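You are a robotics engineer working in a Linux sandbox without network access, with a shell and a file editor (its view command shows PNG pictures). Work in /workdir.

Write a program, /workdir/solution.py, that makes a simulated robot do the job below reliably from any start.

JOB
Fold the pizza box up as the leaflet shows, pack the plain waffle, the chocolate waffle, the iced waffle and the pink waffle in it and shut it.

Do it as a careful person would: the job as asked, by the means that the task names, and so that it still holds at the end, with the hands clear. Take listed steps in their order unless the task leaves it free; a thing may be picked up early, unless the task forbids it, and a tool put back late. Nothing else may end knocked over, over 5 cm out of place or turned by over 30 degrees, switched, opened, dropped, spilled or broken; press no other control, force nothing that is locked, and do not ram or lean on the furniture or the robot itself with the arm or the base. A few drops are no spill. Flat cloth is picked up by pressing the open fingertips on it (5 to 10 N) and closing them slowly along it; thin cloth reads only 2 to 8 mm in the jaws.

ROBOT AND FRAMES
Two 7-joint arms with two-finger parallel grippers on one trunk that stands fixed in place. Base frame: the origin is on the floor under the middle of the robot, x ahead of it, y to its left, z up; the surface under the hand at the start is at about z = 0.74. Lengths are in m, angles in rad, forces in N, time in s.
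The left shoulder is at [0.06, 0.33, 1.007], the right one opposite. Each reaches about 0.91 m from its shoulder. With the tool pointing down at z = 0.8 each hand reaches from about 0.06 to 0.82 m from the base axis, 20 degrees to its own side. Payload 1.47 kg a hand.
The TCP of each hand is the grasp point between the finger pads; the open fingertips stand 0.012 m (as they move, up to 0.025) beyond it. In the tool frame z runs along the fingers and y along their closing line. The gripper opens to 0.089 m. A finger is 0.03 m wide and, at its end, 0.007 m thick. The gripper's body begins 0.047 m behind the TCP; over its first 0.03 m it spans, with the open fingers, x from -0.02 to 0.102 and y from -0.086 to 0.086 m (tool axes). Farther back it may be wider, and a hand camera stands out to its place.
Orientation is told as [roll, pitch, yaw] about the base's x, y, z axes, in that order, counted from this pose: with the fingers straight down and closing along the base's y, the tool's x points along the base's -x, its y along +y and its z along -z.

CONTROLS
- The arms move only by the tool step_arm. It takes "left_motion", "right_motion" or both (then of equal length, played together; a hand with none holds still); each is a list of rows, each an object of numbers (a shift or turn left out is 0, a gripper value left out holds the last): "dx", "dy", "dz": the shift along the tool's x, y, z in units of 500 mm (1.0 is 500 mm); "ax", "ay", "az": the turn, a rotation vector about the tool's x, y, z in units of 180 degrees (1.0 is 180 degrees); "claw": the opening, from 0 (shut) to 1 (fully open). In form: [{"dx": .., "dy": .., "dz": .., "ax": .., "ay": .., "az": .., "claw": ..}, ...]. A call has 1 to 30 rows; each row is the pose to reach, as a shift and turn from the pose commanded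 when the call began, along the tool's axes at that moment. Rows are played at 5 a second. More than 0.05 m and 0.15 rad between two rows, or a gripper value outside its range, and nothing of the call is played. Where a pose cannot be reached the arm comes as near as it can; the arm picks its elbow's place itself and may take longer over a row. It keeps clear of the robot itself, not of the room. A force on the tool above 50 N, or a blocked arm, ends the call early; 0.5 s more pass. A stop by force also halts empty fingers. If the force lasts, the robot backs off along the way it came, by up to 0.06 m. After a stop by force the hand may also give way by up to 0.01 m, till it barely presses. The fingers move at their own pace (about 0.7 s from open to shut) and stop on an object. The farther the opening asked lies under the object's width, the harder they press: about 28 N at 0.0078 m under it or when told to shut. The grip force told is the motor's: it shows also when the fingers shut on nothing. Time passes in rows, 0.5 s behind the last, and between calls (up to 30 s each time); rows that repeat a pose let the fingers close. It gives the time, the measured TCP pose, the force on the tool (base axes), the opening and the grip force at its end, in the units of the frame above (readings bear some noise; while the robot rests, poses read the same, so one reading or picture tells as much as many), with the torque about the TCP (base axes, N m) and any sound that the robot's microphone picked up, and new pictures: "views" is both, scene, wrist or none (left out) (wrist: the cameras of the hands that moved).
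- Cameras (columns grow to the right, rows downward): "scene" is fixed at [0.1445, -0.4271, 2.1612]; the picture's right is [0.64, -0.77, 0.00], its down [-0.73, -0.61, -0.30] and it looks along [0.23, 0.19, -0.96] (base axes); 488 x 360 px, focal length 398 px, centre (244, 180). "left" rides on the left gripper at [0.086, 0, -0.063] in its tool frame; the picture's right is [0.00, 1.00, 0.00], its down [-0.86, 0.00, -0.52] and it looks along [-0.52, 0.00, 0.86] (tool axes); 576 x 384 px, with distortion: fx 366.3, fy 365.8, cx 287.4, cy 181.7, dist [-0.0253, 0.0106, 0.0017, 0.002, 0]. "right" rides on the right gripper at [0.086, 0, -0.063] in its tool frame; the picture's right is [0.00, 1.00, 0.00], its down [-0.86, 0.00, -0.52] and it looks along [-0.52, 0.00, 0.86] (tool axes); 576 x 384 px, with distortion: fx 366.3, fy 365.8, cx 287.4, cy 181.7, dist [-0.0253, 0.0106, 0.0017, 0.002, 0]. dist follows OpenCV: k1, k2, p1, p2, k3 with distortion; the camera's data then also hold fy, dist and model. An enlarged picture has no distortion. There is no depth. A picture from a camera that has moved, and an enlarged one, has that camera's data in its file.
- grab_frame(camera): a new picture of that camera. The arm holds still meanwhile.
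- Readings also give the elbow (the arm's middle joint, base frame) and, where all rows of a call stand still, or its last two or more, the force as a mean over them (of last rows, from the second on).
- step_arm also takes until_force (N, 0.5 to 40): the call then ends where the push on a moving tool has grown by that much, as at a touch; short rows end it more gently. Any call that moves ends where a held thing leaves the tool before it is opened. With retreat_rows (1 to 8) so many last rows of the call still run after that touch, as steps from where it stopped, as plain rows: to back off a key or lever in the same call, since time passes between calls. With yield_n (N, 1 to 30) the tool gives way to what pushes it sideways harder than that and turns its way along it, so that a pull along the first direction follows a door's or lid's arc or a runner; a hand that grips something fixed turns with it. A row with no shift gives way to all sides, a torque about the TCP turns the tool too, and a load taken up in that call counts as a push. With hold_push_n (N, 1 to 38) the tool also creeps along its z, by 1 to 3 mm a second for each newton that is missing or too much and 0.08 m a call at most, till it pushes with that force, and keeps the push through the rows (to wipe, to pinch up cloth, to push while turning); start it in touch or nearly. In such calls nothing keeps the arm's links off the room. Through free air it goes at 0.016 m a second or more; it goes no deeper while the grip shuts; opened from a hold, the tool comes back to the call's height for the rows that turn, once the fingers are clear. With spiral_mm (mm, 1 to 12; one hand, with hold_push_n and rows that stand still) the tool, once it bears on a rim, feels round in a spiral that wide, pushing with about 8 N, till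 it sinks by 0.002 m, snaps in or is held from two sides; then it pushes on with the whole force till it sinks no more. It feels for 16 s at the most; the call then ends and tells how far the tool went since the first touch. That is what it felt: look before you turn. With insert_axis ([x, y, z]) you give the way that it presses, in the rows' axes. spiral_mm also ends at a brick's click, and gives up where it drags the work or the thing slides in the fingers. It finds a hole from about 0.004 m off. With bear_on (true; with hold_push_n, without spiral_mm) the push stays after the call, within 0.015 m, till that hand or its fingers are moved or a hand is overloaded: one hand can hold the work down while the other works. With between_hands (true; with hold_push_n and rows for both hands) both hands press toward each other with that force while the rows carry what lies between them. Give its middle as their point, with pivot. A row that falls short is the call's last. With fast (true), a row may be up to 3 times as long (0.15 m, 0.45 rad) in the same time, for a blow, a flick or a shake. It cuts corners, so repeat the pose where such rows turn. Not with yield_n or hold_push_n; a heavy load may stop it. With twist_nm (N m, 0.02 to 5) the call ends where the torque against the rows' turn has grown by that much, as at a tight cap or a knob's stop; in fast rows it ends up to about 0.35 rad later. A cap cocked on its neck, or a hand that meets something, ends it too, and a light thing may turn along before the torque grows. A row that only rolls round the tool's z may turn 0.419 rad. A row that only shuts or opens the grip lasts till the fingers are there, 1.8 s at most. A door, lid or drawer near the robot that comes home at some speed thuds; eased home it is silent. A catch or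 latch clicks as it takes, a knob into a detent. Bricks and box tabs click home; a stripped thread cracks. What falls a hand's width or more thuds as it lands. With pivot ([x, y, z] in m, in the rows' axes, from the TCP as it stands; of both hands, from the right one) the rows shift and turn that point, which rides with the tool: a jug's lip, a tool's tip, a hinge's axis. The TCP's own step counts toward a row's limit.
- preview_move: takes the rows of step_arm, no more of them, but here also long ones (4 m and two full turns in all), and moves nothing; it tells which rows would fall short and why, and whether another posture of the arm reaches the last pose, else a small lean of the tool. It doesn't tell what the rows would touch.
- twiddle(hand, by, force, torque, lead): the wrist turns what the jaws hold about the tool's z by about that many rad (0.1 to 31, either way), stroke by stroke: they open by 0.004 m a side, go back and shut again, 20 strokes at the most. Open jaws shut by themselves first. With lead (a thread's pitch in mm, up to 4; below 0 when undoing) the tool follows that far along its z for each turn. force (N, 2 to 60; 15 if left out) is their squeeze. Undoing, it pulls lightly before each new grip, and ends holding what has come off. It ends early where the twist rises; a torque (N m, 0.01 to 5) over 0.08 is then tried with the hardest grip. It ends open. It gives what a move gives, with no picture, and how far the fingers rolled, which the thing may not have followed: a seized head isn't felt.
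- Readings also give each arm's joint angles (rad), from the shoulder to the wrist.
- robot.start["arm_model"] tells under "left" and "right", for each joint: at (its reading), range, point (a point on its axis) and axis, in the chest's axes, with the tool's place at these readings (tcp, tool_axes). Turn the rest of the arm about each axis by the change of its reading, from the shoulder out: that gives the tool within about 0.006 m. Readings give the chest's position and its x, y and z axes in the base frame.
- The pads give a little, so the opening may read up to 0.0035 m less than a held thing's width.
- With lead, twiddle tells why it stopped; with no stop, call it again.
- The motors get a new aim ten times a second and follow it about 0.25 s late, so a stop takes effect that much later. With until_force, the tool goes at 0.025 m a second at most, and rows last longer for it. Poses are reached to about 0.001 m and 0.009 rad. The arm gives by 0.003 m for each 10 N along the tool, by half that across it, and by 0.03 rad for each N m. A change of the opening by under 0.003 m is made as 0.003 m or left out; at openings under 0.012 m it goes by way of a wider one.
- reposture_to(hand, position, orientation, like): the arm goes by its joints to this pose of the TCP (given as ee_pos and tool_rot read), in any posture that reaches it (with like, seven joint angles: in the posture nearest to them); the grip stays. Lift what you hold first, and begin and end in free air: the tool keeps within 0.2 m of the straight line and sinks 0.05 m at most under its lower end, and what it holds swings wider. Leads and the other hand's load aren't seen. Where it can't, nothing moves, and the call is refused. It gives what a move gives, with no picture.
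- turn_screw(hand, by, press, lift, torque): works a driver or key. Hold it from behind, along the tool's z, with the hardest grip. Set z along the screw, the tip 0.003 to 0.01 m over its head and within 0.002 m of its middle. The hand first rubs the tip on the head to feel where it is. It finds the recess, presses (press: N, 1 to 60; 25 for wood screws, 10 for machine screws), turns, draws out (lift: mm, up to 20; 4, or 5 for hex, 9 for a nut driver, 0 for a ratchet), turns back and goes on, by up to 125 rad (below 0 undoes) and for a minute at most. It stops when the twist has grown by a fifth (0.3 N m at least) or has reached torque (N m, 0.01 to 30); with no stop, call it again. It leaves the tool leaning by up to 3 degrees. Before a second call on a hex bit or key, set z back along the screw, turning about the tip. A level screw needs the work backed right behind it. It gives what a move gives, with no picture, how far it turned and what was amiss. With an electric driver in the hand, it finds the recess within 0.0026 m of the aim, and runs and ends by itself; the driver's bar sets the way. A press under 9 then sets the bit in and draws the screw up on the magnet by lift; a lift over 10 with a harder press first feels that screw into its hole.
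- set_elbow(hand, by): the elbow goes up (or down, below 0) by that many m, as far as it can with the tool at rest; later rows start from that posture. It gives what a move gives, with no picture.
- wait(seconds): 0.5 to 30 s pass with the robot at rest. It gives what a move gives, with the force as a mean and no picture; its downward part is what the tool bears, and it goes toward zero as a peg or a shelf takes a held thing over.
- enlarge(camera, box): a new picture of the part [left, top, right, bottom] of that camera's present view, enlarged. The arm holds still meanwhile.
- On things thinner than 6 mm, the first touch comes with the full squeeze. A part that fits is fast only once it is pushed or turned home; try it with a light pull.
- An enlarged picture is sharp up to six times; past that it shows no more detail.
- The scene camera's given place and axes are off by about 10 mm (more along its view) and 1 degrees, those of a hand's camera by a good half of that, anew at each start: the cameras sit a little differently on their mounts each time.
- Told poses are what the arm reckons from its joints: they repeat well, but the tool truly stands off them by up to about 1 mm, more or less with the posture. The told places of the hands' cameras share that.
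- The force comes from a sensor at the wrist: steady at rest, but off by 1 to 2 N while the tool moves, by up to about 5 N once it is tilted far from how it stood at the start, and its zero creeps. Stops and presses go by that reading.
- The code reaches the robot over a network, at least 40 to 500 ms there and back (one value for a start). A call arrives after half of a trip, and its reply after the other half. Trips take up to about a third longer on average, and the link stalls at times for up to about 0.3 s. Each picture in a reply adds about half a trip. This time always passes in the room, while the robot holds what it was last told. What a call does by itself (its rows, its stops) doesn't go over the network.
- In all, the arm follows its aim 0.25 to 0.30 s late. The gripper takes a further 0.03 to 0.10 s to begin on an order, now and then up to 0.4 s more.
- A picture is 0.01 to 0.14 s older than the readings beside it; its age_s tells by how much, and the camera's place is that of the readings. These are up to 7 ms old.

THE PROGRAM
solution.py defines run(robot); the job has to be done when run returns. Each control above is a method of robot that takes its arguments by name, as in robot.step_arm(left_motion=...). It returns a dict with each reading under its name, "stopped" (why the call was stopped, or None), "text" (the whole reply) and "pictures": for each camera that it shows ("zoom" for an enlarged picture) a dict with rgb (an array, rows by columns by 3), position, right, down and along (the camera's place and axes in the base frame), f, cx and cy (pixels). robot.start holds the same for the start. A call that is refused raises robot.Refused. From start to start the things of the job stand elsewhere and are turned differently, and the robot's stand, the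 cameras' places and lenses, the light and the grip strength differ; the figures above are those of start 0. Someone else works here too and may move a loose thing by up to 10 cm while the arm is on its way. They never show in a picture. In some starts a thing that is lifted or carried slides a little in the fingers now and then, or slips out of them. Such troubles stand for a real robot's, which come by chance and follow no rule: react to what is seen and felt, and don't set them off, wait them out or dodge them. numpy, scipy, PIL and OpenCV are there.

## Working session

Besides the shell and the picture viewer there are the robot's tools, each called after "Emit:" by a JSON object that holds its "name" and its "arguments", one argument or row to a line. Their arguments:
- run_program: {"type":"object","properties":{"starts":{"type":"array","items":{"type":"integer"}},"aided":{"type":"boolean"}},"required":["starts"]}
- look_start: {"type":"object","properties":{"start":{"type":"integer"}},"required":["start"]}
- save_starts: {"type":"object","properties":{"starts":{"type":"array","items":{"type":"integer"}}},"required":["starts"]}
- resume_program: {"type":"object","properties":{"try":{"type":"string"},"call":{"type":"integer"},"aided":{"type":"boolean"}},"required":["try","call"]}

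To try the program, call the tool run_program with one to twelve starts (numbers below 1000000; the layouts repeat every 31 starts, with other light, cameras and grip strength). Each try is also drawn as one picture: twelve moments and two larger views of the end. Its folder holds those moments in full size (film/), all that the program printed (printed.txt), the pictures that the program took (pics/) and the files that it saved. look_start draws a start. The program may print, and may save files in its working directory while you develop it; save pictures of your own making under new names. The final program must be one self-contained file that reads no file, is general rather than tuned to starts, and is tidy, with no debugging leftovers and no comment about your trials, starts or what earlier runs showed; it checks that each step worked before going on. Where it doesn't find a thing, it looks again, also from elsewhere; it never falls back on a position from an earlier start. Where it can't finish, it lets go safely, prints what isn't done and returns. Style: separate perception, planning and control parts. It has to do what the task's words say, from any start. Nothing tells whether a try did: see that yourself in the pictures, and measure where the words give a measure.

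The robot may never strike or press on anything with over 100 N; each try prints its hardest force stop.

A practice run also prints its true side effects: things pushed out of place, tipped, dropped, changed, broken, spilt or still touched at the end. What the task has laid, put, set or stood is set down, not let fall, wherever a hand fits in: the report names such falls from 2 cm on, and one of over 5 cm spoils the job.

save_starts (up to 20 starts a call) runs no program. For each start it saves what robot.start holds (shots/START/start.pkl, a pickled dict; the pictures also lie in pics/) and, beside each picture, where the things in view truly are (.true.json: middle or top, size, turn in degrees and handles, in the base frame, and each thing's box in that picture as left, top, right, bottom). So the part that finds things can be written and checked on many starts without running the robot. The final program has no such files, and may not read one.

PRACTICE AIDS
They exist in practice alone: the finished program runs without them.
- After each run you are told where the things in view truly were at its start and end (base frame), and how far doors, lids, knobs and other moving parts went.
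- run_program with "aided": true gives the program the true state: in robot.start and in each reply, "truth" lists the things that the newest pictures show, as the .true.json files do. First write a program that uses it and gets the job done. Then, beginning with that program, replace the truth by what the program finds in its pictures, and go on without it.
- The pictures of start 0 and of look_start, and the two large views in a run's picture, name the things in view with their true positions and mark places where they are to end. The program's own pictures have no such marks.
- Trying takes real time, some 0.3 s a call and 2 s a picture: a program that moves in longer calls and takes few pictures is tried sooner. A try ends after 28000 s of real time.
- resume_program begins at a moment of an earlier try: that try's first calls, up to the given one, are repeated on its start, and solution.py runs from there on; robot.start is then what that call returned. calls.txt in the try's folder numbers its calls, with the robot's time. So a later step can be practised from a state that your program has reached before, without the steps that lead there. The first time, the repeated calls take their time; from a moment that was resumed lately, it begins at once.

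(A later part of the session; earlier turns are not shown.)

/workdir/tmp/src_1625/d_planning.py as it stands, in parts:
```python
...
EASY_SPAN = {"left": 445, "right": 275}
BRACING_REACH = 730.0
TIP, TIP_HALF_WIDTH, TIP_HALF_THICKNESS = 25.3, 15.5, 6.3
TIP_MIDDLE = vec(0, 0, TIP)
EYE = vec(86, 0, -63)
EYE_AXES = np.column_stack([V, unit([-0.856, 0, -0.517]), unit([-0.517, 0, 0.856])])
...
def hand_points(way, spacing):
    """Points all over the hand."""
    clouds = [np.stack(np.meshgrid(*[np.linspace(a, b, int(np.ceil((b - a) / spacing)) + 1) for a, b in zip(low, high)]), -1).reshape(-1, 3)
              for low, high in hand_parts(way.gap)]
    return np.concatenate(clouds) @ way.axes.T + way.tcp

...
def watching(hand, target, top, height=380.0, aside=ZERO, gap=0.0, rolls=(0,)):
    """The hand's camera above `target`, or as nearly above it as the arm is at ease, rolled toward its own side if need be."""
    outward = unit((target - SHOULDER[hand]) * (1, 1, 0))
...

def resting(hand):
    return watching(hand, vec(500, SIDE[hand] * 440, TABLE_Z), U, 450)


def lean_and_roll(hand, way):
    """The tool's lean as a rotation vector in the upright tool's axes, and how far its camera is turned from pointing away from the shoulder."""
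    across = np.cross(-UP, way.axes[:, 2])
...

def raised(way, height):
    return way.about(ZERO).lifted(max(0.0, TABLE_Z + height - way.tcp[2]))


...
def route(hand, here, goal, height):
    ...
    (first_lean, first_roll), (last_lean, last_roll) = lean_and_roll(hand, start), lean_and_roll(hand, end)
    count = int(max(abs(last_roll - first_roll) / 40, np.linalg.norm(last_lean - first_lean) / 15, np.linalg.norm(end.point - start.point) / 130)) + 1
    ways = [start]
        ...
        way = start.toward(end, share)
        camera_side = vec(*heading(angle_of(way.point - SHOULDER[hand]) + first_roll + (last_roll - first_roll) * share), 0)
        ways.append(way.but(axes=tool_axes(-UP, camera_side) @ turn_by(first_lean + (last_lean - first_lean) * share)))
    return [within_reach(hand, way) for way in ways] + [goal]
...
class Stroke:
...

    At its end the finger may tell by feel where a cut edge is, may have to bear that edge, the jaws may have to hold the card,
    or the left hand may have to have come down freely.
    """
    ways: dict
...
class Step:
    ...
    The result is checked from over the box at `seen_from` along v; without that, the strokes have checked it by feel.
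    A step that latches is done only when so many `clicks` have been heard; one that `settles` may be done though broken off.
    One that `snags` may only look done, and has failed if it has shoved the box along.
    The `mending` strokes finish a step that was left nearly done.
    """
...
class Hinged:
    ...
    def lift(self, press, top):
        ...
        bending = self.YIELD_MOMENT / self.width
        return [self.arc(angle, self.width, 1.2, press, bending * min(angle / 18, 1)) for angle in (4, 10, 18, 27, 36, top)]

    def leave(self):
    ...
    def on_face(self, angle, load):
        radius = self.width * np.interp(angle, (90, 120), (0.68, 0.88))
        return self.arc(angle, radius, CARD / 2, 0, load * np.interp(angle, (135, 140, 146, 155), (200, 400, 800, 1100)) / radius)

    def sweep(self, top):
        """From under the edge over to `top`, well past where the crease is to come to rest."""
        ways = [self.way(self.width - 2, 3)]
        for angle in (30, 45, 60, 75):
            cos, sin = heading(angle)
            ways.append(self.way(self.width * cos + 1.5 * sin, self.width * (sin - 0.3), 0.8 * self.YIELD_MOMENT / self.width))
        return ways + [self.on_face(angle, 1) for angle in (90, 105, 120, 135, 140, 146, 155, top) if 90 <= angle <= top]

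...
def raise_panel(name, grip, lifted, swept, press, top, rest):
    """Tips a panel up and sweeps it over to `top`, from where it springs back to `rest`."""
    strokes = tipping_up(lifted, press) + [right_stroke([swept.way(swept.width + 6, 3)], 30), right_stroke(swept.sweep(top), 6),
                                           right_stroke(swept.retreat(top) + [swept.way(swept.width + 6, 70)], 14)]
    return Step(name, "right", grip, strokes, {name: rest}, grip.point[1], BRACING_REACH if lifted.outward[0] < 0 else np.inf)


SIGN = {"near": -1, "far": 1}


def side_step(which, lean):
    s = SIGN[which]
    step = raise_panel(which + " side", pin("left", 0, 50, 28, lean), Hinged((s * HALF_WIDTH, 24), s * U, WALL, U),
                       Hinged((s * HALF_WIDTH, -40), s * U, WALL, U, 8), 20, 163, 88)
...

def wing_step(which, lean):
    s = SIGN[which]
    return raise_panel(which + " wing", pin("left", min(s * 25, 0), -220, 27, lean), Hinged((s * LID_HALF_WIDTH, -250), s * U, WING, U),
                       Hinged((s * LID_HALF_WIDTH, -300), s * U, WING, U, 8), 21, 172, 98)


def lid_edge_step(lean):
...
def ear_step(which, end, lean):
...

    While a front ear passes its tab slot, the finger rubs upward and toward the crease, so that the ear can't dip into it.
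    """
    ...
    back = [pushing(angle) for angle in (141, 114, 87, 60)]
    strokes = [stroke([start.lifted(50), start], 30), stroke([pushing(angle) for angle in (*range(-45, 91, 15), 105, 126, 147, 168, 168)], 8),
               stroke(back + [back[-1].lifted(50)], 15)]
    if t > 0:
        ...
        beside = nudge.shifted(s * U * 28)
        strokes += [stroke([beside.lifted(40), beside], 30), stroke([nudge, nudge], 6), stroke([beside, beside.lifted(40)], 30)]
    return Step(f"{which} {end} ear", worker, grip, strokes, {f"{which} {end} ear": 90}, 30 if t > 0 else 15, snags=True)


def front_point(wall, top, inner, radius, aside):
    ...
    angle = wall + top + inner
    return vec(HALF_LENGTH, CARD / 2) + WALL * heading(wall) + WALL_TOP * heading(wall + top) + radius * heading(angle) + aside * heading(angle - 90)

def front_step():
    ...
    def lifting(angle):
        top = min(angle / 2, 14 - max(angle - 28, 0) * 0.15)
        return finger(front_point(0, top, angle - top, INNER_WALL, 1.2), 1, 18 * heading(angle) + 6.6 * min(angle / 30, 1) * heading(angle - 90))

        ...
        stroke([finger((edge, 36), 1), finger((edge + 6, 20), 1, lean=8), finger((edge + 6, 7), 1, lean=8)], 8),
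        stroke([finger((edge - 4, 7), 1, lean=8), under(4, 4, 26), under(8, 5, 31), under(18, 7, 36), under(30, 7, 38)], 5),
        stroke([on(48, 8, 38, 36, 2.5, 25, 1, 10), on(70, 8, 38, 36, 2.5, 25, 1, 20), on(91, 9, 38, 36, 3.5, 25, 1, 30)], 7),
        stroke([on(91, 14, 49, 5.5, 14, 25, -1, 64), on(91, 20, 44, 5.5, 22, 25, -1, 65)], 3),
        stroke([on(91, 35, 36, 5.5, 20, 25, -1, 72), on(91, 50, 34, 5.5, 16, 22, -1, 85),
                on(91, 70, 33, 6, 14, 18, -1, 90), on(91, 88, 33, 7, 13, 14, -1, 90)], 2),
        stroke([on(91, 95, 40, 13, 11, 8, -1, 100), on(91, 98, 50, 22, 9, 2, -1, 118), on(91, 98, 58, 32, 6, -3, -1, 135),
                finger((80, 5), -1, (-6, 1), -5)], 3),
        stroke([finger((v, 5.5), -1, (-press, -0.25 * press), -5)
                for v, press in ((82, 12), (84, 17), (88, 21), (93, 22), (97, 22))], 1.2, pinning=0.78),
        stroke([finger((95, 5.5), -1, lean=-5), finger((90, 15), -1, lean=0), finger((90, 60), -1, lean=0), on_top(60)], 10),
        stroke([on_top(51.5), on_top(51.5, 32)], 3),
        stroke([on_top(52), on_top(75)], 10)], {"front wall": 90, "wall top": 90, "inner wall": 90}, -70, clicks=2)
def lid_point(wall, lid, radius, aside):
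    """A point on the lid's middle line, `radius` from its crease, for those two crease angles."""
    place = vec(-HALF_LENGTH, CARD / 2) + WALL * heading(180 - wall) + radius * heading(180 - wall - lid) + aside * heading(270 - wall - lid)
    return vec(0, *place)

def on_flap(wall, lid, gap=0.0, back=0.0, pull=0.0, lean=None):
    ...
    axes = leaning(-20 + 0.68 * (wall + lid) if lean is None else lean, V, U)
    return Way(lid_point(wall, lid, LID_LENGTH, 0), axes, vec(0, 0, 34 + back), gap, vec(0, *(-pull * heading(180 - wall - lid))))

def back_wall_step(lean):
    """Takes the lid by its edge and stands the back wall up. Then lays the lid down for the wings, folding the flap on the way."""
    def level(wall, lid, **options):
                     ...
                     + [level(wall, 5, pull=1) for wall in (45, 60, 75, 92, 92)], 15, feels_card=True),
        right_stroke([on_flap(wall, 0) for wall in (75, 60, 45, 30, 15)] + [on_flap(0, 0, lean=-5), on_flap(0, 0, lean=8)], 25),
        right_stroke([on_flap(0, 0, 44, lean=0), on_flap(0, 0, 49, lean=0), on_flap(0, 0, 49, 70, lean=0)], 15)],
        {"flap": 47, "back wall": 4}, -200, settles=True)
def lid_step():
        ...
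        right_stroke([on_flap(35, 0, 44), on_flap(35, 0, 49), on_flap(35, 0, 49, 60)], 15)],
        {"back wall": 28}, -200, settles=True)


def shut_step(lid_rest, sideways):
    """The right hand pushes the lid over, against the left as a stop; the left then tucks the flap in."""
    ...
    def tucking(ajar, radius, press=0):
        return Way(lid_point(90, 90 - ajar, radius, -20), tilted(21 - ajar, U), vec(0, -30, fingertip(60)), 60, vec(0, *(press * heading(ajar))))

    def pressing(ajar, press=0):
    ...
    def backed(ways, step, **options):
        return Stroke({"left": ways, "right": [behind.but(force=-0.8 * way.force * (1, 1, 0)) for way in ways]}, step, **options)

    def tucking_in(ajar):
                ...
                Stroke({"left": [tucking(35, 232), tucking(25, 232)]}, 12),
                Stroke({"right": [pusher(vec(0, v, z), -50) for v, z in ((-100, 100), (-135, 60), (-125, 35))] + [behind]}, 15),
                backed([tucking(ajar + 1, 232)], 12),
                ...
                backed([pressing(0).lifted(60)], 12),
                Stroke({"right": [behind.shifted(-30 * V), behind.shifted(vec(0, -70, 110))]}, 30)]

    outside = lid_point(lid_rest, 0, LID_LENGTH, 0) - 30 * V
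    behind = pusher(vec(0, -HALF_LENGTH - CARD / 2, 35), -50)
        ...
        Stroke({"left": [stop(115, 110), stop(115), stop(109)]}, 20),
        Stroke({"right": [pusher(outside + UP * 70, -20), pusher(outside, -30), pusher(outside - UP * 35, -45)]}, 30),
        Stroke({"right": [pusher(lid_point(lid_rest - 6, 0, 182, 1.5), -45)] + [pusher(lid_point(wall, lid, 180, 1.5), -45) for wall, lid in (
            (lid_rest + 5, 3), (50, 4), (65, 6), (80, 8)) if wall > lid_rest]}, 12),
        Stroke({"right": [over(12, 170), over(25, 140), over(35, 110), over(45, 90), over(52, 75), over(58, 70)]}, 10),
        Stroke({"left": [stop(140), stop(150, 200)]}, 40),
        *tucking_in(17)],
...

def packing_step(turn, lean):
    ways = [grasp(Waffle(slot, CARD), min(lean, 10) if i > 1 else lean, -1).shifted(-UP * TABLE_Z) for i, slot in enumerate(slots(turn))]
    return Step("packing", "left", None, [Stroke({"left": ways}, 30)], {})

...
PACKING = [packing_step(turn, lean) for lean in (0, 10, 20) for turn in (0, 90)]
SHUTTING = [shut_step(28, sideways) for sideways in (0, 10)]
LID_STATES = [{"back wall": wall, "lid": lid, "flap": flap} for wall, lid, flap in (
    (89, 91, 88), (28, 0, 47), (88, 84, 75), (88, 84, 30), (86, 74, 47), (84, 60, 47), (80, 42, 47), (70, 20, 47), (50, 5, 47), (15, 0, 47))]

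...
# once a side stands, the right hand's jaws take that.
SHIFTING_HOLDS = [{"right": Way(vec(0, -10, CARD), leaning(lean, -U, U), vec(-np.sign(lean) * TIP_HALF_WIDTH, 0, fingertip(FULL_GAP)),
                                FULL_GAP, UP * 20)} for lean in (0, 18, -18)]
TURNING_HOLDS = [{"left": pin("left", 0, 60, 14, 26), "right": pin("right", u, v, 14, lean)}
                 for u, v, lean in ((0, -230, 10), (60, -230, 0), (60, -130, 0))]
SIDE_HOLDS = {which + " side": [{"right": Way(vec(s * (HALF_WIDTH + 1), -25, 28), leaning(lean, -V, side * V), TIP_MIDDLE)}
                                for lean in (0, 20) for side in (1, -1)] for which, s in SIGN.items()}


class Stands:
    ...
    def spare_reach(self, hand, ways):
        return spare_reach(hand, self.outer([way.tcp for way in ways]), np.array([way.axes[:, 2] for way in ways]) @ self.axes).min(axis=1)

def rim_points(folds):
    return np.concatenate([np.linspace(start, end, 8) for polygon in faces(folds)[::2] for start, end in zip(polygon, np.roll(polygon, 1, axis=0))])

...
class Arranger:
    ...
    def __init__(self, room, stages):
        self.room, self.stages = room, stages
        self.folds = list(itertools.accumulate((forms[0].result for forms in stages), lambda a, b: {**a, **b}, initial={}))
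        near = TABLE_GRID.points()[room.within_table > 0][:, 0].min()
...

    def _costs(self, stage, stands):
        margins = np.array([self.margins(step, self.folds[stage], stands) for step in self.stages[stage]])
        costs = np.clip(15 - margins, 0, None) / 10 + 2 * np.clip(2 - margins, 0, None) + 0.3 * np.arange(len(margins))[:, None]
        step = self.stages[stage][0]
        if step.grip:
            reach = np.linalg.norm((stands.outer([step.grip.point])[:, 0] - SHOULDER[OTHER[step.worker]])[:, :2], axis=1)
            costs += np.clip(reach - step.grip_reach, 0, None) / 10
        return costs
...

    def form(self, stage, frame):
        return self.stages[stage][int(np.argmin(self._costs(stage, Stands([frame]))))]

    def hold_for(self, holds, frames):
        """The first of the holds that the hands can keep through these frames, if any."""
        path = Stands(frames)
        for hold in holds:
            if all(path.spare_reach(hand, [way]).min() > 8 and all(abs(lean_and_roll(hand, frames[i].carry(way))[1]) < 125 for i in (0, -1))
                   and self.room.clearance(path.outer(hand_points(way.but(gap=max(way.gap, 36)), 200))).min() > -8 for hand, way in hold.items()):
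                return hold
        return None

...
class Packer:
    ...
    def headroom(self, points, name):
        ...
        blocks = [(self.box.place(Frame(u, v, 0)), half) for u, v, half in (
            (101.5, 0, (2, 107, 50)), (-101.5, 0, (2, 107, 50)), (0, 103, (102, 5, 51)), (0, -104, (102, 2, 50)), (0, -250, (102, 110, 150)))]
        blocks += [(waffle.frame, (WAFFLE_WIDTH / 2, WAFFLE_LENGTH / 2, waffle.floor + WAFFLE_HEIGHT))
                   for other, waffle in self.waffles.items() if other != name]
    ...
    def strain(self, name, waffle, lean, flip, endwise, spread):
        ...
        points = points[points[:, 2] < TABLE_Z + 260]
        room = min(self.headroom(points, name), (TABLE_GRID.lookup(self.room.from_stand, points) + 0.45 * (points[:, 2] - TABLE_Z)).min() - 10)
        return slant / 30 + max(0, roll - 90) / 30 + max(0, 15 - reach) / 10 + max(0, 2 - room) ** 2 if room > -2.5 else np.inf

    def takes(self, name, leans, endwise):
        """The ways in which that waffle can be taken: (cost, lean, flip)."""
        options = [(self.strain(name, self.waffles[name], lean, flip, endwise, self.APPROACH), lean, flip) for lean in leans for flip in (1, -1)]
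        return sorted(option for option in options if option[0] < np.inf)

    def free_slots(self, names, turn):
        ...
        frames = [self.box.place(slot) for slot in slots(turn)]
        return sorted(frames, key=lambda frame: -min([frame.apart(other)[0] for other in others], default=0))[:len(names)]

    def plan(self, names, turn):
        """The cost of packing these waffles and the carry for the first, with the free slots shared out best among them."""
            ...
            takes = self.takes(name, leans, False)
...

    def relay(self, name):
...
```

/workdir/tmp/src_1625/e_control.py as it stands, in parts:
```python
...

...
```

```bash
cd /workdir; cat > tmp/tidy2.py <<'EOF'
exec(open('tmp/ed.py').read())
edit(D,
('''    clouds = [np.stack(np.meshgrid(*[np.linspace(a, b, int(np.ceil((b - a) / spacing)) + 1) for a, b in zip(low, high)]), -1).reshape(-1, 3)
              for low, high in hand_parts(way.gap)]
    return np.concatenate(clouds) @ way.axes.T + way.tcp''','''    def cloud(low, high):
        ticks = [np.linspace(a, b, int(np.ceil((b - a) / spacing)) + 1) for a, b in zip(low, high)]
        return np.stack(np.meshgrid(*ticks), -1).reshape(-1, 3)

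    return np.concatenate([cloud(*part) for part in hand_parts(way.gap)]) @ way.axes.T + way.tcp'''),
('''"""The hand's camera above `target`, or as nearly above it as the arm is at ease, rolled toward its own side if need be."""''',
'''"""The hand's camera above `target`, or as nearly so as the arm is at ease, with the first roll that will do."""'''),
('''"""The tool's lean as a rotation vector in the upright tool's axes, and how far its camera is turned from pointing away from the shoulder."""''',
'''"""The tool's lean (a rotation vector in the upright tool's axes) and its camera's turn from pointing outward."""'''),
('''    count = int(max(abs(last_roll - first_roll) / 40, np.linalg.norm(last_lean - first_lean) / 15, np.linalg.norm(end.point - start.point) / 130)) + 1''',
'''    roll, lean = last_roll - first_roll, last_lean - first_lean
    count = int(max(abs(roll) / 40, np.linalg.norm(lean) / 15, np.linalg.norm(end.point - start.point) / 130)) + 1'''),
('first_roll + (last_roll - first_roll) * share','first_roll + roll * share'),
('first_lean + (last_lean - first_lean) * share','first_lean + lean * share'),
('''    At its end the finger may tell by feel where a cut edge is, may have to bear that edge, the jaws may have to hold the card,
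    or the left hand may have to have come down freely.
''','''    What is felt at its end is put to use: `feels_edge` finds where a cut edge really is, `bears_edge` checks that the
    finger still bears it, `feels_card` that the jaws hold the card, and `runs_free` that the left hand came down freely.
'''.replace("that the left hand came down freely","that nothing holds up the left hand")),
('''    A step that latches is done only when so many `clicks` have been heard; one that `settles` may be done though broken off.
    One that `snags` may only look done, and has failed if it has shoved the box along.
''','''    A step that latches is done only when so many `clicks` have been heard; one that `settles` may be done though
    broken off. One that `snags` may only look done, and has failed if it has shoved the box along.
'''),
('''bending * min(angle / 18, 1)) for angle in (4, 10, 18, 27, 36, top)]''','''bending * min(angle / 18, 1))
                for angle in (4, 10, 18, 27, 36, top)]'''),
('''        return self.arc(angle, radius, CARD / 2, 0, load * np.interp(angle, (135, 140, 146, 155), (200, 400, 800, 1100)) / radius)''',
'''        moment = load * np.interp(angle, (135, 140, 146, 155), (200, 400, 800, 1100))
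        return self.arc(angle, radius, CARD / 2, 0, moment / radius)'''),
('''        ways = [self.way(self.width - 2, 3)]
''','''        ways, push = [self.way(self.width - 2, 3)], 0.8 * self.YIELD_MOMENT / self.width
'''),
('self.width * (sin - 0.3), 0.8 * self.YIELD_MOMENT / self.width))','self.width * (sin - 0.3), push))'),
('''        return ways + [self.on_face(angle, 1) for angle in (90, 105, 120, 135, 140, 146, 155, top) if 90 <= angle <= top]''',
'''        return ways + [self.on_face(angle, 1) for angle in (90, 105, 120, 135, 140, 146, 155, top)]'''),
('''    strokes = tipping_up(lifted, press) + [right_stroke([swept.way(swept.width + 6, 3)], 30), right_stroke(swept.sweep(top), 6),
                                           right_stroke(swept.retreat(top) + [swept.way(swept.width + 6, 70)], 14)]
    return Step(name, "right", grip, strokes, {name: rest}, grip.point[1], BRACING_REACH if lifted.outward[0] < 0 else np.inf)''',
'''    strokes = [*tipping_up(lifted, press),
               right_stroke([swept.way(swept.width + 6, 3)], 30),
               right_stroke(swept.sweep(top), 6),
               right_stroke(swept.retreat(top) + [swept.way(swept.width + 6, 70)], 14)]
    grip_reach = BRACING_REACH if lifted.outward[0] < 0 else np.inf
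    return Step(name, "right", grip, strokes, {name: rest}, grip.point[1], grip_reach)'''),
('''def side_step(which, lean):
''','''def side_step(which, lean):
    """Stands a side up; the sweep leaves its two ears splayed outward."""
'''),
('''def wing_step(which, lean):
    s = SIGN[which]
    return raise_panel(which + " wing", pin("left", min(s * 25, 0), -220, 27, lean), Hinged((s * LID_HALF_WIDTH, -250), s * U, WING, U),
''','''def wing_step(which, lean):
    """Stands one of the lid's wings up while the lid lies on the table."""
    s = SIGN[which]
    return raise_panel(which + " wing", pin("left", min(s * 25, 0), -220, 27, lean),
                       Hinged((s * LID_HALF_WIDTH, -250), s * U, WING, U),
'''),
('''    While a front ear passes its tab slot, the finger rubs upward and toward the crease, so that the ear can't dip into it.''',
'''    While a front ear passes its tab slot, the finger rubs upward and toward the crease, so that the ear can't dip in.'''),
('''    strokes = [stroke([start.lifted(50), start], 30), stroke([pushing(angle)''','''    strokes = [stroke([start.lifted(50), start], 30),
               stroke([pushing(angle)'''),
('''        strokes += [stroke([beside.lifted(40), beside], 30), stroke([nudge, nudge], 6), stroke([beside, beside.lifted(40)], 30)]
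    return Step(f"{which} {end} ear", worker, grip, strokes, {f"{which} {end} ear": 90}, 30 if t > 0 else 15, snags=True)''',
'''        strokes += [stroke([beside.lifted(40), beside], 30), stroke([nudge, nudge], 6),
                    stroke([beside, beside.lifted(40)], 30)]
    name = f"{which} {end} ear"
    return Step(name, worker, grip, strokes, {name: 90}, 30 if t > 0 else 15, snags=True)'''),
('''    return vec(HALF_LENGTH, CARD / 2) + WALL * heading(wall) + WALL_TOP * heading(wall + top) + radius * heading(angle) + aside * heading(angle - 90)''',
'''    crease = vec(HALF_LENGTH, CARD / 2) + WALL * heading(wall) + WALL_TOP * heading(wall + top)
    return crease + radius * heading(angle) + aside * heading(angle - 90)'''),
('''        return finger(front_point(0, top, angle - top, INNER_WALL, 1.2), 1, 18 * heading(angle) + 6.6 * min(angle / 30, 1) * heading(angle - 90))''',
'''        force = 18 * heading(angle) + 6.6 * min(angle / 30, 1) * heading(angle - 90)
        return finger(front_point(0, top, angle - top, INNER_WALL, 1.2), 1, force)'''),
('under(18, 7, 36), under(30, 7, 38)], 5),','under(18, 7, 36),\n                under(30, 7, 38)], 5),'),
('on(70, 8, 38, 36, 2.5, 25, 1, 20), on(91, 9','on(70, 8, 38, 36, 2.5, 25, 1, 20),\n                on(91, 9'),
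('''on(91, 98, 50, 22, 9, 2, -1, 118), on(91, 98, 58, 32, 6, -3, -1, 135),
                finger((80''','''on(91, 98, 50, 22, 9, 2, -1, 118),
                on(91, 98, 58, 32, 6, -3, -1, 135), finger((80'''),
('finger((90, 60), -1, lean=0), on_top(60)], 10),','finger((90, 60), -1, lean=0),\n                on_top(60)], 10),'),
('''    place = vec(-HALF_LENGTH, CARD / 2) + WALL * heading(180 - wall) + radius * heading(180 - wall - lid) + aside * heading(270 - wall - lid)
    return vec(0, *place)''','''    crease = vec(-HALF_LENGTH, CARD / 2) + WALL * heading(180 - wall)
    return vec(0, *(crease + radius * heading(180 - wall - lid) + aside * heading(270 - wall - lid)))'''),
('''    return Way(lid_point(wall, lid, LID_LENGTH, 0), axes, vec(0, 0, 34 + back), gap, vec(0, *(-pull * heading(180 - wall - lid))))''',
'''    force = vec(0, *(-pull * heading(180 - wall - lid)))
    return Way(lid_point(wall, lid, LID_LENGTH, 0), axes, vec(0, 0, 34 + back), gap, force)'''),
('''"""Takes the lid by its edge and stands the back wall up. Then lays the lid down for the wings, folding the flap on the way."""''',
'''"""Stands the back wall up by the lid's edge. Then lays the lid down for the wings, folding the flap on the way."""'''),
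('''(75, 60, 45, 30, 15)] + [on_flap(0, 0, lean=-5)''','''(75, 60, 45, 30, 15)]
                     + [on_flap(0, 0, lean=-5)'''),
('''vec(0, -30, fingertip(60)), 60, vec(0, *(press * heading(ajar))))''','''vec(0, -30, fingertip(60)), 60,
                   vec(0, *(press * heading(ajar))))'''),
('''        return Stroke({"left": ways, "right": [behind.but(force=-0.8 * way.force * (1, 1, 0)) for way in ways]}, step, **options)''',
'''        backing = [behind.but(force=-0.8 * way.force * (1, 1, 0)) for way in ways]
        return Stroke({"left": ways, "right": backing}, step, **options)'''),
('''                Stroke({"right": [pusher(vec(0, v, z), -50) for v, z in ((-100, 100), (-135, 60), (-125, 35))] + [behind]}, 15),''',
'''                right_stroke([pusher(vec(0, v, z), -50) for v, z in ((-100, 100), (-135, 60), (-125, 35))]
                             + [behind], 15),'''),
('''Stroke({"right": [behind.shifted(-30 * V), behind.shifted(vec(0, -70, 110))]}, 30)]''','''right_stroke([behind.shifted(-30 * V), behind.shifted(vec(0, -70, 110))], 30)]'''),
('''        Stroke({"right": [pusher(outside + UP * 70, -20), pusher(outside, -30), pusher(outside - UP * 35, -45)]}, 30),
        Stroke({"right": [pusher(lid_point(lid_rest - 6, 0, 182, 1.5), -45)] + [pusher(lid_point(wall, lid, 180, 1.5), -45) for wall, lid in (
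            (lid_rest + 5, 3), (50, 4), (65, 6), (80, 8)) if wall > lid_rest]}, 12),
        Stroke({"right": [over(12, 170), over(25, 140), over(35, 110), over(45, 90), over(52, 75), over(58, 70)]}, 10),
''','''        right_stroke([pusher(outside + UP * 70, -20), pusher(outside, -30), pusher(outside - UP * 35, -45)], 30),
        right_stroke([pusher(lid_point(wall, lid, radius, 1.5), -45) for wall, lid, radius in (
            (LID_REST - 6, 0, 182), (LID_REST + 5, 3, 180), (50, 4, 180), (65, 6, 180), (80, 8, 180))], 12),
        right_stroke([over(12, 170), over(25, 140), over(35, 110), over(45, 90), over(52, 75), over(58, 70)], 10),
'''),
('def shut_step(lid_rest, sideways):','def shut_step(sideways):'),
('outside = lid_point(lid_rest, 0','outside = lid_point(LID_REST, 0'),
('[shut_step(28, sideways) for','[shut_step(sideways) for'),
('{"back wall": 28}, -200','{"back wall": LID_REST}, -200'),
('''SIGN = {"near": -1, "far": 1}


''',''),
('BRACING_REACH = 730.0\n','BRACING_REACH = 730.0\nSIGN = {"near": -1, "far": 1}\nLID_REST = 28\n'),
('''def packing_step(turn, lean):
''','''def packing_step(turn, lean):
    """Stands in for the packing when the box's place is chosen: the left hand has to reach all four slots."""
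'''),
('''.shifted(-UP * TABLE_Z) for i, slot in enumerate(slots(turn))]''','''.shifted(-UP * TABLE_Z)
            for i, slot in enumerate(slots(turn))]'''),
('''    (89, 91, 88), (28, 0, 47), (88, 84, 75), (88, 84, 30), (86, 74, 47), (84, 60, 47), (80, 42, 47), (70, 20, 47), (50, 5, 47), (15, 0, 47))]''',
'''    (89, 91, 88), (LID_REST, 0, 47), (88, 84, 75), (88, 84, 30), (86, 74, 47), (84, 60, 47), (80, 42, 47), (70, 20, 47),
    (50, 5, 47), (15, 0, 47))]'''),
('''leaning(lean, -U, U), vec(-np.sign(lean) * TIP_HALF_WIDTH, 0, fingertip(FULL_GAP)),
                                FULL_GAP, UP * 20)} for lean in (0, 18, -18)]''','''leaning(lean, -U, U),
                                vec(-np.sign(lean) * TIP_HALF_WIDTH, 0, fingertip(FULL_GAP)), FULL_GAP, UP * 20)}
                  for lean in (0, 18, -18)]'''),
('''SIDE_HOLDS = {which + " side": [{"right": Way(vec(s * (HALF_WIDTH + 1), -25, 28), leaning(lean, -V, side * V), TIP_MIDDLE)}
                                for lean in (0, 20) for side in (1, -1)] for which, s in SIGN.items()}''',
'''SIDE_HOLDS = {which + " side": [
    {"right": Way(vec(s * (HALF_WIDTH + 1), -25, 28), leaning(lean, -V, side * V), TIP_MIDDLE)}
    for lean in (0, 20) for side in (1, -1)] for which, s in SIGN.items()}'''),
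('''        return spare_reach(hand, self.outer([way.tcp for way in ways]), np.array([way.axes[:, 2] for way in ways]) @ self.axes).min(axis=1)''',
'''        along = np.array([way.axes[:, 2] for way in ways]) @ self.axes
        return spare_reach(hand, self.outer([way.tcp for way in ways]), along).min(axis=1)'''),
('''    return np.concatenate([np.linspace(start, end, 8) for polygon in faces(folds)[::2] for start, end in zip(polygon, np.roll(polygon, 1, axis=0))])''',
'''    """Points along the outlines of all panels."""
    return np.concatenate([np.linspace(start, end, 8) for polygon in faces(folds)[::2]
                           for start, end in zip(polygon, np.roll(polygon, 1, axis=0))])'''),
('''        self.folds = list(itertools.accumulate((forms[0].result for forms in stages), lambda a, b: {**a, **b}, initial={}))''',
'''        results = [forms[0].result for forms in stages]
        self.folds = list(itertools.accumulate(results, lambda folds, result: {**folds, **result}, initial={}))'''),
('''    def _costs(self, stage, stands):
''','''    def _costs(self, stage, stands):
        """The cost of each form of the stage at each stand."""
'''),
('''2 * np.clip(2 - margins, 0, None) + 0.3 * np.arange(len(margins))[:, None]''','''2 * np.clip(2 - margins, 0, None)
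        costs += 0.3 * np.arange(len(margins))[:, None]'''),
('''            reach = np.linalg.norm((stands.outer([step.grip.point])[:, 0] - SHOULDER[OTHER[step.worker]])[:, :2], axis=1)
            costs += np.clip(reach - step.grip_reach, 0, None) / 10''','''            outward = stands.outer([step.grip.point])[:, 0] - SHOULDER[OTHER[step.worker]]
            costs += np.clip(np.linalg.norm(outward[:, :2], axis=1) - step.grip_reach, 0, None) / 10'''),
('''    def form(self, stage, frame):
''','''    def form(self, stage, frame):
        """The best form of the stage for a box that stands so."""
'''),
('''        path = Stands(frames)
        for hold in holds:
            if all(path.spare_reach(hand, [way]).min() > 8 and all(abs(lean_and_roll(hand, frames[i].carry(way))[1]) < 125 for i in (0, -1))
                   and self.room.clearance(path.outer(hand_points(way.but(gap=max(way.gap, 36)), 200))).min() > -8 for hand, way in hold.items()):
                return hold
        return None''','''        def keeps(hand, way):
            return (path.spare_reach(hand, [way]).min() > 8
                    and all(abs(lean_and_roll(hand, frames[i].carry(way))[1]) < 125 for i in (0, -1))
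                    and self.room.clearance(path.outer(hand_points(way.but(gap=max(way.gap, 36)), 200))).min() > -8)

        path = Stands(frames)
        return next((hold for hold in holds if all(keeps(hand, way) for hand, way in hold.items())), None)'''),
('''(0, 103, (102, 5, 51)), (0, -104, (102, 2, 50)), (0, -250''','''(0, 103, (102, 5, 51)), (0, -104, (102, 2, 50)),
            (0, -250'''),
('''        room = min(self.headroom(points, name), (TABLE_GRID.lookup(self.room.from_stand, points) + 0.45 * (points[:, 2] - TABLE_Z)).min() - 10)
        return slant / 30 + max(0, roll - 90) / 30 + max(0, 15 - reach) / 10 + max(0, 2 - room) ** 2 if room > -2.5 else np.inf''',
'''        from_stand = TABLE_GRID.lookup(self.room.from_stand, points) + 0.45 * (points[:, 2] - TABLE_Z)
        room = min(self.headroom(points, name), from_stand.min() - 10)
        if room <= -2.5:
            return np.inf
        return slant / 30 + max(0, roll - 90) / 30 + max(0, 15 - reach) / 10 + max(0, 2 - room) ** 2'''),
('''self.APPROACH), lean, flip) for lean in leans for flip in (1, -1)]''','''self.APPROACH), lean, flip)
                   for lean in leans for flip in (1, -1)]'''),
('''        return sorted(frames, key=lambda frame: -min([frame.apart(other)[0] for other in others], default=0))[:len(names)]''',
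'''        frames.sort(key=lambda frame: -min([frame.apart(other)[0] for other in others], default=0))
        return frames[:len(names)]'''),
('''        """The cost of packing these waffles and the carry for the first, with the free slots shared out best among them."""
''','''        """The cost of packing these waffles and the carry for the first, with the free slots shared out best.

        There is no carry if that waffle can't go straight to its slot.
        """
        def best_carry(takes, goal, put):
            direct = [(cost + put[lean], Carry(lean, flip, False, goal)) for cost, lean, flip in takes]
            return min(direct + [(min(20 + min(put.values()), 100), None)], key=lambda option: option[0])

        def total(order):
            return sum(row[i][0] for row, i in zip(table, order))

'''),
('''            table.append([min([(cost + put[lean], Carry(lean, flip, False, goal)) for cost, lean, flip in takes]
                              + [(min(20 + min(put.values()), 100), None)], key=lambda option: option[0]) for goal, put in zip(goals, puts)])
        order = min(itertools.permutations(range(len(goals))), key=lambda order: sum(row[i][0] for row, i in zip(table, order)))
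        return min(sum(row[i][0] for row, i in zip(table, order)), 1000), table[0][order[0]][1]''',
'''            table.append([best_carry(takes, goal, put) for goal, put in zip(goals, puts)])
        order = min(itertools.permutations(range(len(goals))), key=total)
        return total(order), table[0][order[0]][1]'''),
('''"""A carry to a free spot on the table, from where the waffle can be taken in any way; None if it can't be got at."""''',
'''"""A carry to a free spot on the table, where the waffle can be taken in any way; None if it can't be got at."""'''),
('''        spots = TABLE_GRID.points()[::6, ::6][np.minimum.reduce([room.within_table, room.from_board, room.from_stand])[::6, ::6] > 65]
        for spot in sorted(spots, key''','''        free = np.minimum.reduce([room.within_table, room.from_board, room.from_stand]) > 65
        for spot in sorted(TABLE_GRID.points()[::6, ::6][free[::6, ::6]], key'''),
('''            if not 300 < np.linalg.norm(outward[:2]) < 660 or self.headroom(spot[None], name) < 90 or np.abs(self.box.inner(spot)).max() < 110:''',
'''            if (not 300 < np.linalg.norm(outward[:2]) < 660 or self.headroom(spot[None], name) < 90
                    or np.abs(self.box.inner(spot)).max() < 110):'''),
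('''def resting(hand):
''','''def resting(hand):
    """Where a hand waits: high over its own side of the table."""
'''),
('''def raised(way, height):
''','''def raised(way, height):
    """The way, lifted if need be to that height over the table."""
'''))
edit(E,
('''        seeds = [vec(first, 0.2, third, 1.4, 0, 1.2, last) for last in (-2, 0, 2) for first, third in ((0.5, 0), (0, 0.6))]
        found = [self.inverse(way, seed, 60) for seed in seeds]
        return min(found, key=lambda f: 1000 * f[1] + 0.3 * (abs(f[0][2]) + abs(f[0][4])) + 3 * max(0, abs(f[0][6]) - 2.5))[0]''',
'''        def unease(found):
            joints, error = found
            return 1000 * error + 0.3 * (abs(joints[2]) + abs(joints[4])) + 3 * max(0, abs(joints[6]) - 2.5)

        seeds = [vec(first, 0.2, third, 1.4, 0, 1.2, last)
                 for last in (-2, 0, 2) for first, third in ((0.5, 0), (0, 0.6))]
        return min((self.inverse(way, seed, 60) for seed in seeds), key=unease)[0]'''),
('''        beyond = (self.measured(hand).about(way.tip).point - way.point) @ direction + self.TOOL_GIVE * felt - self.PAD_GIVE
        return direction * np.clip(beyond, -5, 5)''','''        beyond = (self.measured(hand).about(way.tip).point - way.point) @ direction
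        return direction * np.clip(beyond + self.TOOL_GIVE * felt - self.PAD_GIVE, -5, 5)'''),
('''        self.reading = self._listen(self.robot.reposture_to(hand=hand, position=(way.tcp / 1000).tolist(), orientation=orientation.tolist(),
                                                            like=self.chain[hand].easy_posture(way).tolist()))''',
'''        self.reading = self._listen(self.robot.reposture_to(
            hand=hand, position=(way.tcp / 1000).tolist(), orientation=orientation.tolist(),
            like=self.chain[hand].easy_posture(way).tolist()))'''),
('''"""Brings an arm with wound-up joints into an easy posture, high over the table; a low hand goes there only if it must."""''',
'''"""Brings a wound-up arm into an easy posture, high over the table; a low hand goes there only if it must."""'''),
('''        if np.any(np.abs(self.joints(hand)[self.WINDING_JOINTS]) > (self.WOUND_UP if way.tcp[2] > TABLE_Z + self.HIGH else self.NEAR_STOPS)):''',
'''        limits = self.WOUND_UP if way.tcp[2] > TABLE_Z + self.HIGH else self.NEAR_STOPS
        if np.any(np.abs(self.joints(hand)[self.WINDING_JOINTS]) > limits):'''),
('''    def _row_count(self, here, goal, step, push):
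        return int(np.ceil(max(np.linalg.norm(goal.tcp - here.tcp) / step, np.linalg.norm(goal.point''','''    def _row_count(self, here, goal, step, push):
        """How many rows it takes from one way to the next."""
        return int(np.ceil(max(np.linalg.norm(goal.tcp - here.tcp) / step,
                               np.linalg.norm(goal.point'''),
('''    def _row(self, hand, tcp, axes, gap):
''','''    def _row(self, hand, tcp, axes, gap):
        """A pose as a row of step_arm."""
'''),
('''turn_of(start_axes.T @ axes) / 180, np.clip(gap''','''turn_of(start_axes.T @ axes) / 180,
                       np.clip(gap'''),
('''    def _resume_from_here(self, hand):
''','''    def _resume_from_here(self, hand):
        """Takes the measured pose for the commanded one, as the robot does after a stop."""
'''),
('''    def measured(self, hand):
''','''    def measured(self, hand):
        """The hand's pose and opening at the last reading."""
'''),
('''    def _listen(self, reply):
''','''    def _listen(self, reply):
        """Counts the clicks that a reply tells of."""
'''))
edit(F,
('''self.cameras[camera]) for camera, picture in robot.start["pictures"].items()]''','''self.cameras[camera])
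                            for camera, picture in robot.start["pictures"].items()]'''),
('''    def travel(self, **goals):
''','''    def travel(self, **goals):
        """Takes the named hands to their goals, over the top of the box."""
'''),
('''if hand in paths else resting(hand) for hand in HANDS})''','''if hand in paths else resting(hand)
                       for hand in HANDS})'''),
('''- self.BRACE * push) for push in pushes]''','''- self.BRACE * push)
                                            for push in pushes]'''),
('''        guesses = [{**done, name: angle} for angle in sorted(range(-45 if "ear" in name else 0, 136, 5), key=lambda angle: abs(angle - wanted))]
        angle = likeliest(views, [Sighting(self.box, folds) for folds in guesses]).folds[name]''',
'''        guesses = sorted(range(-45 if "ear" in name else 0, 136, 5), key=lambda angle: abs(angle - wanted))
        angle = likeliest(views, [Sighting(self.box, {**done, name: guess}) for guess in guesses]).folds[name]'''),
('''    def fold(self, stage):
''','''    def fold(self, stage):
        """Does one stage of the leaflet; if it doesn't take, tries again, also with the box standing elsewhere."""
'''),
('''opened.but(gap=way.gap), opened, opened, opened, opened.lifted(self.HOVER)]}, 15)''','''opened.but(gap=way.gap), opened, opened, opened,
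                                           opened.lifted(self.HOVER)]}, 15)'''),
('''    def recover(self, trouble):
''','''    def recover(self, trouble):
        """Clears the hands after a trouble and finds the box again."""
'''),
('''        with suppress(Shortfall):
            self.travel(left=watching("left", point - outward * 30, outward, 330, aside * np.cross(UP, outward), FULL_GAP))''',
'''        way = watching("left", point - outward * 30, outward, 330, aside * np.cross(UP, outward), FULL_GAP)
        with suppress(Shortfall):
            self.travel(left=way)'''),
('''        seen = find_waffle(self.view("left").levelled(waffle.tilt), name,''','''        view = self.view("left").levelled(waffle.tilt)
        seen = find_waffle(view, name,'''),
('''        self.arms.move({"left": [held.shifted(10 * upward), held.lifted(self.CARRY - min(waffle.floor, BOARD_HEIGHT))]}, 12)''',
'''        lifted = held.lifted(self.CARRY - min(waffle.floor, BOARD_HEIGHT))
        self.arms.move({"left": [held.shifted(10 * upward), lifted]}, 12)'''),
('''"""Carries the waffle over its goal, which follows the box; gives that goal and the way that sets it down there."""''',
'''"""Carries the waffle over its goal, which follows the box; gives that goal and the way that sets it down."""'''),
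('''"""Packs the waffles that aren't packed yet, in their order; while `unsure` where they lie, it studies that first."""''',
'''"""Packs the waffles that are left, in their order; if `unsure` where they lie, it studies that first."""'''),
('''    def shut(self):
''','''    def shut(self):
        """Shuts the lid, and tucks it in again for as long as it is seen to stand open."""
'''),
('''    def release(self, *hands):
''','''    def release(self, *hands):
        """Eases the hands off the card and lifts them."""
'''),
('''def run(robot):
''','''def run(robot):
    """Does the job, or lets go and tells what is left of it."""
'''))
EOF
python3 tmp/tidy2.py && ./b.sh && for f in src/[a-f]_*.py; do awk -v f=$f 'length>120{print f" "NR": "$0}' $f; done; cat > tmp/same.py <<'E'
import glob,pickle,numpy as np,dataclasses,sys,types
def load(d,n):
    m=types.ModuleType(n); sys.modules[n]=m; exec(''.join(open(f).read() for f in sorted(glob.glob(d+'/[a-f]_*.py'))),m.__dict__); return m
a,b=load(sys.argv[1],'ma'),load('src','mb')
def flat(x):
    if dataclasses.is_dataclass(x): return flat([getattr(x,f.name) for f in dataclasses.fields(x)])
    if isinstance(x,dict): return flat(list(x.values()))
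    if isinstance(x,(list,tuple,np.ndarray)): return [y for z in x for y in flat(z)]
    if isinstance(x,str): return [len(x)]
    return [-999 if x is None else float(x)]
def probe(m):
    out={k:getattr(m,k) for k in 'FOLDING PACKING SHUTTING LID_STATES SHIFTING_HOLDS TURNING_HOLDS SIDE_HOLDS PANELS'.split()}
    st=pickle.load(open('runs/101_start1207/state_12.pkl','rb')); room=m.Room.__new__(m.Room); room.__dict__.update(st['room']); box=m.Frame(*st['box'])
    ar=m.Arranger(room,[*m.ORDERS[0],m.PACKING,m.SHUTTING]); out['pros']=[v[::50] for v in ar.prospects.values()]
    out['drag']=[ar.drag(s,m.Frame(593,-230,-12),ar.folds[s],l) for s in (0,3,8) for l in (0,1)]
    out['route']=m.route('left',m.resting('left'),box.carry(m.FOLDING[4][0].strokes[0].ways['left'][0]),110)
    W={n:m.Waffle(m.Frame(*f),8) for n,f in zip(m.WAFFLES,((807,191,92),(805,103,87),(682,194,85),(680,106,91)))}
    p=m.Packer(room,box,W); out['plan']=[p.plan(list(W),t) for t in (0,90)]+[p.relay(n) for n in W]
    ch=m.Chain(pickle.load(open('shots/0/start.pkl','rb')),'left'); out['post']=ch.easy_posture(m.resting('left'))
    return {k:np.array(flat(v)) for k,v in out.items()}
A,B=probe(a),probe(b)
for k in A: print(k,len(A[k]),len(A[k])==len(B[k]) and np.allclose(A[k],B[k]))
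E
python3 tmp/same.py tmp/src_1625
```

```text
src/d_planning.py 109:     finger still bears it, `feels_card` that the jaws hold the card, and `runs_free` that nothing holds up the left hand.
src/d_planning.py 689:         for spot in sorted(TABLE_GRID.points()[::6, ::6][free[::6, ::6]], key=lambda spot: np.linalg.norm(spot - start)):
FOLDING 14492 True
PACKING 546 True
SHUTTING 3580 True
LID_STATES 30 True
SHIFTING_HOLDS 57 True
TURNING_HOLDS 114 True
SIDE_HOLDS 152 True
PANELS 242 True
pros 1590 True
drag 250 True
route 114 True
plan 122 True
post 7 True
```

```bash
cd /workdir; python3 - <<'E'
exec(open('tmp/ed.py').read())
edit(D,("and `runs_free` that nothing holds up the left hand.","and `runs_free` that the left hand isn't held up."),
('''        for spot in sorted(TABLE_GRID.points()[::6, ::6][free[::6, ::6]], key''','''        spots = TABLE_GRID.points()[::6, ::6][free[::6, ::6]]
        for spot in sorted(spots, key'''))
E
./b.sh; awk 'length>120' src/[a-f]_*.py; cp -r src tmp/src_1635
```

```text
(no output)
```

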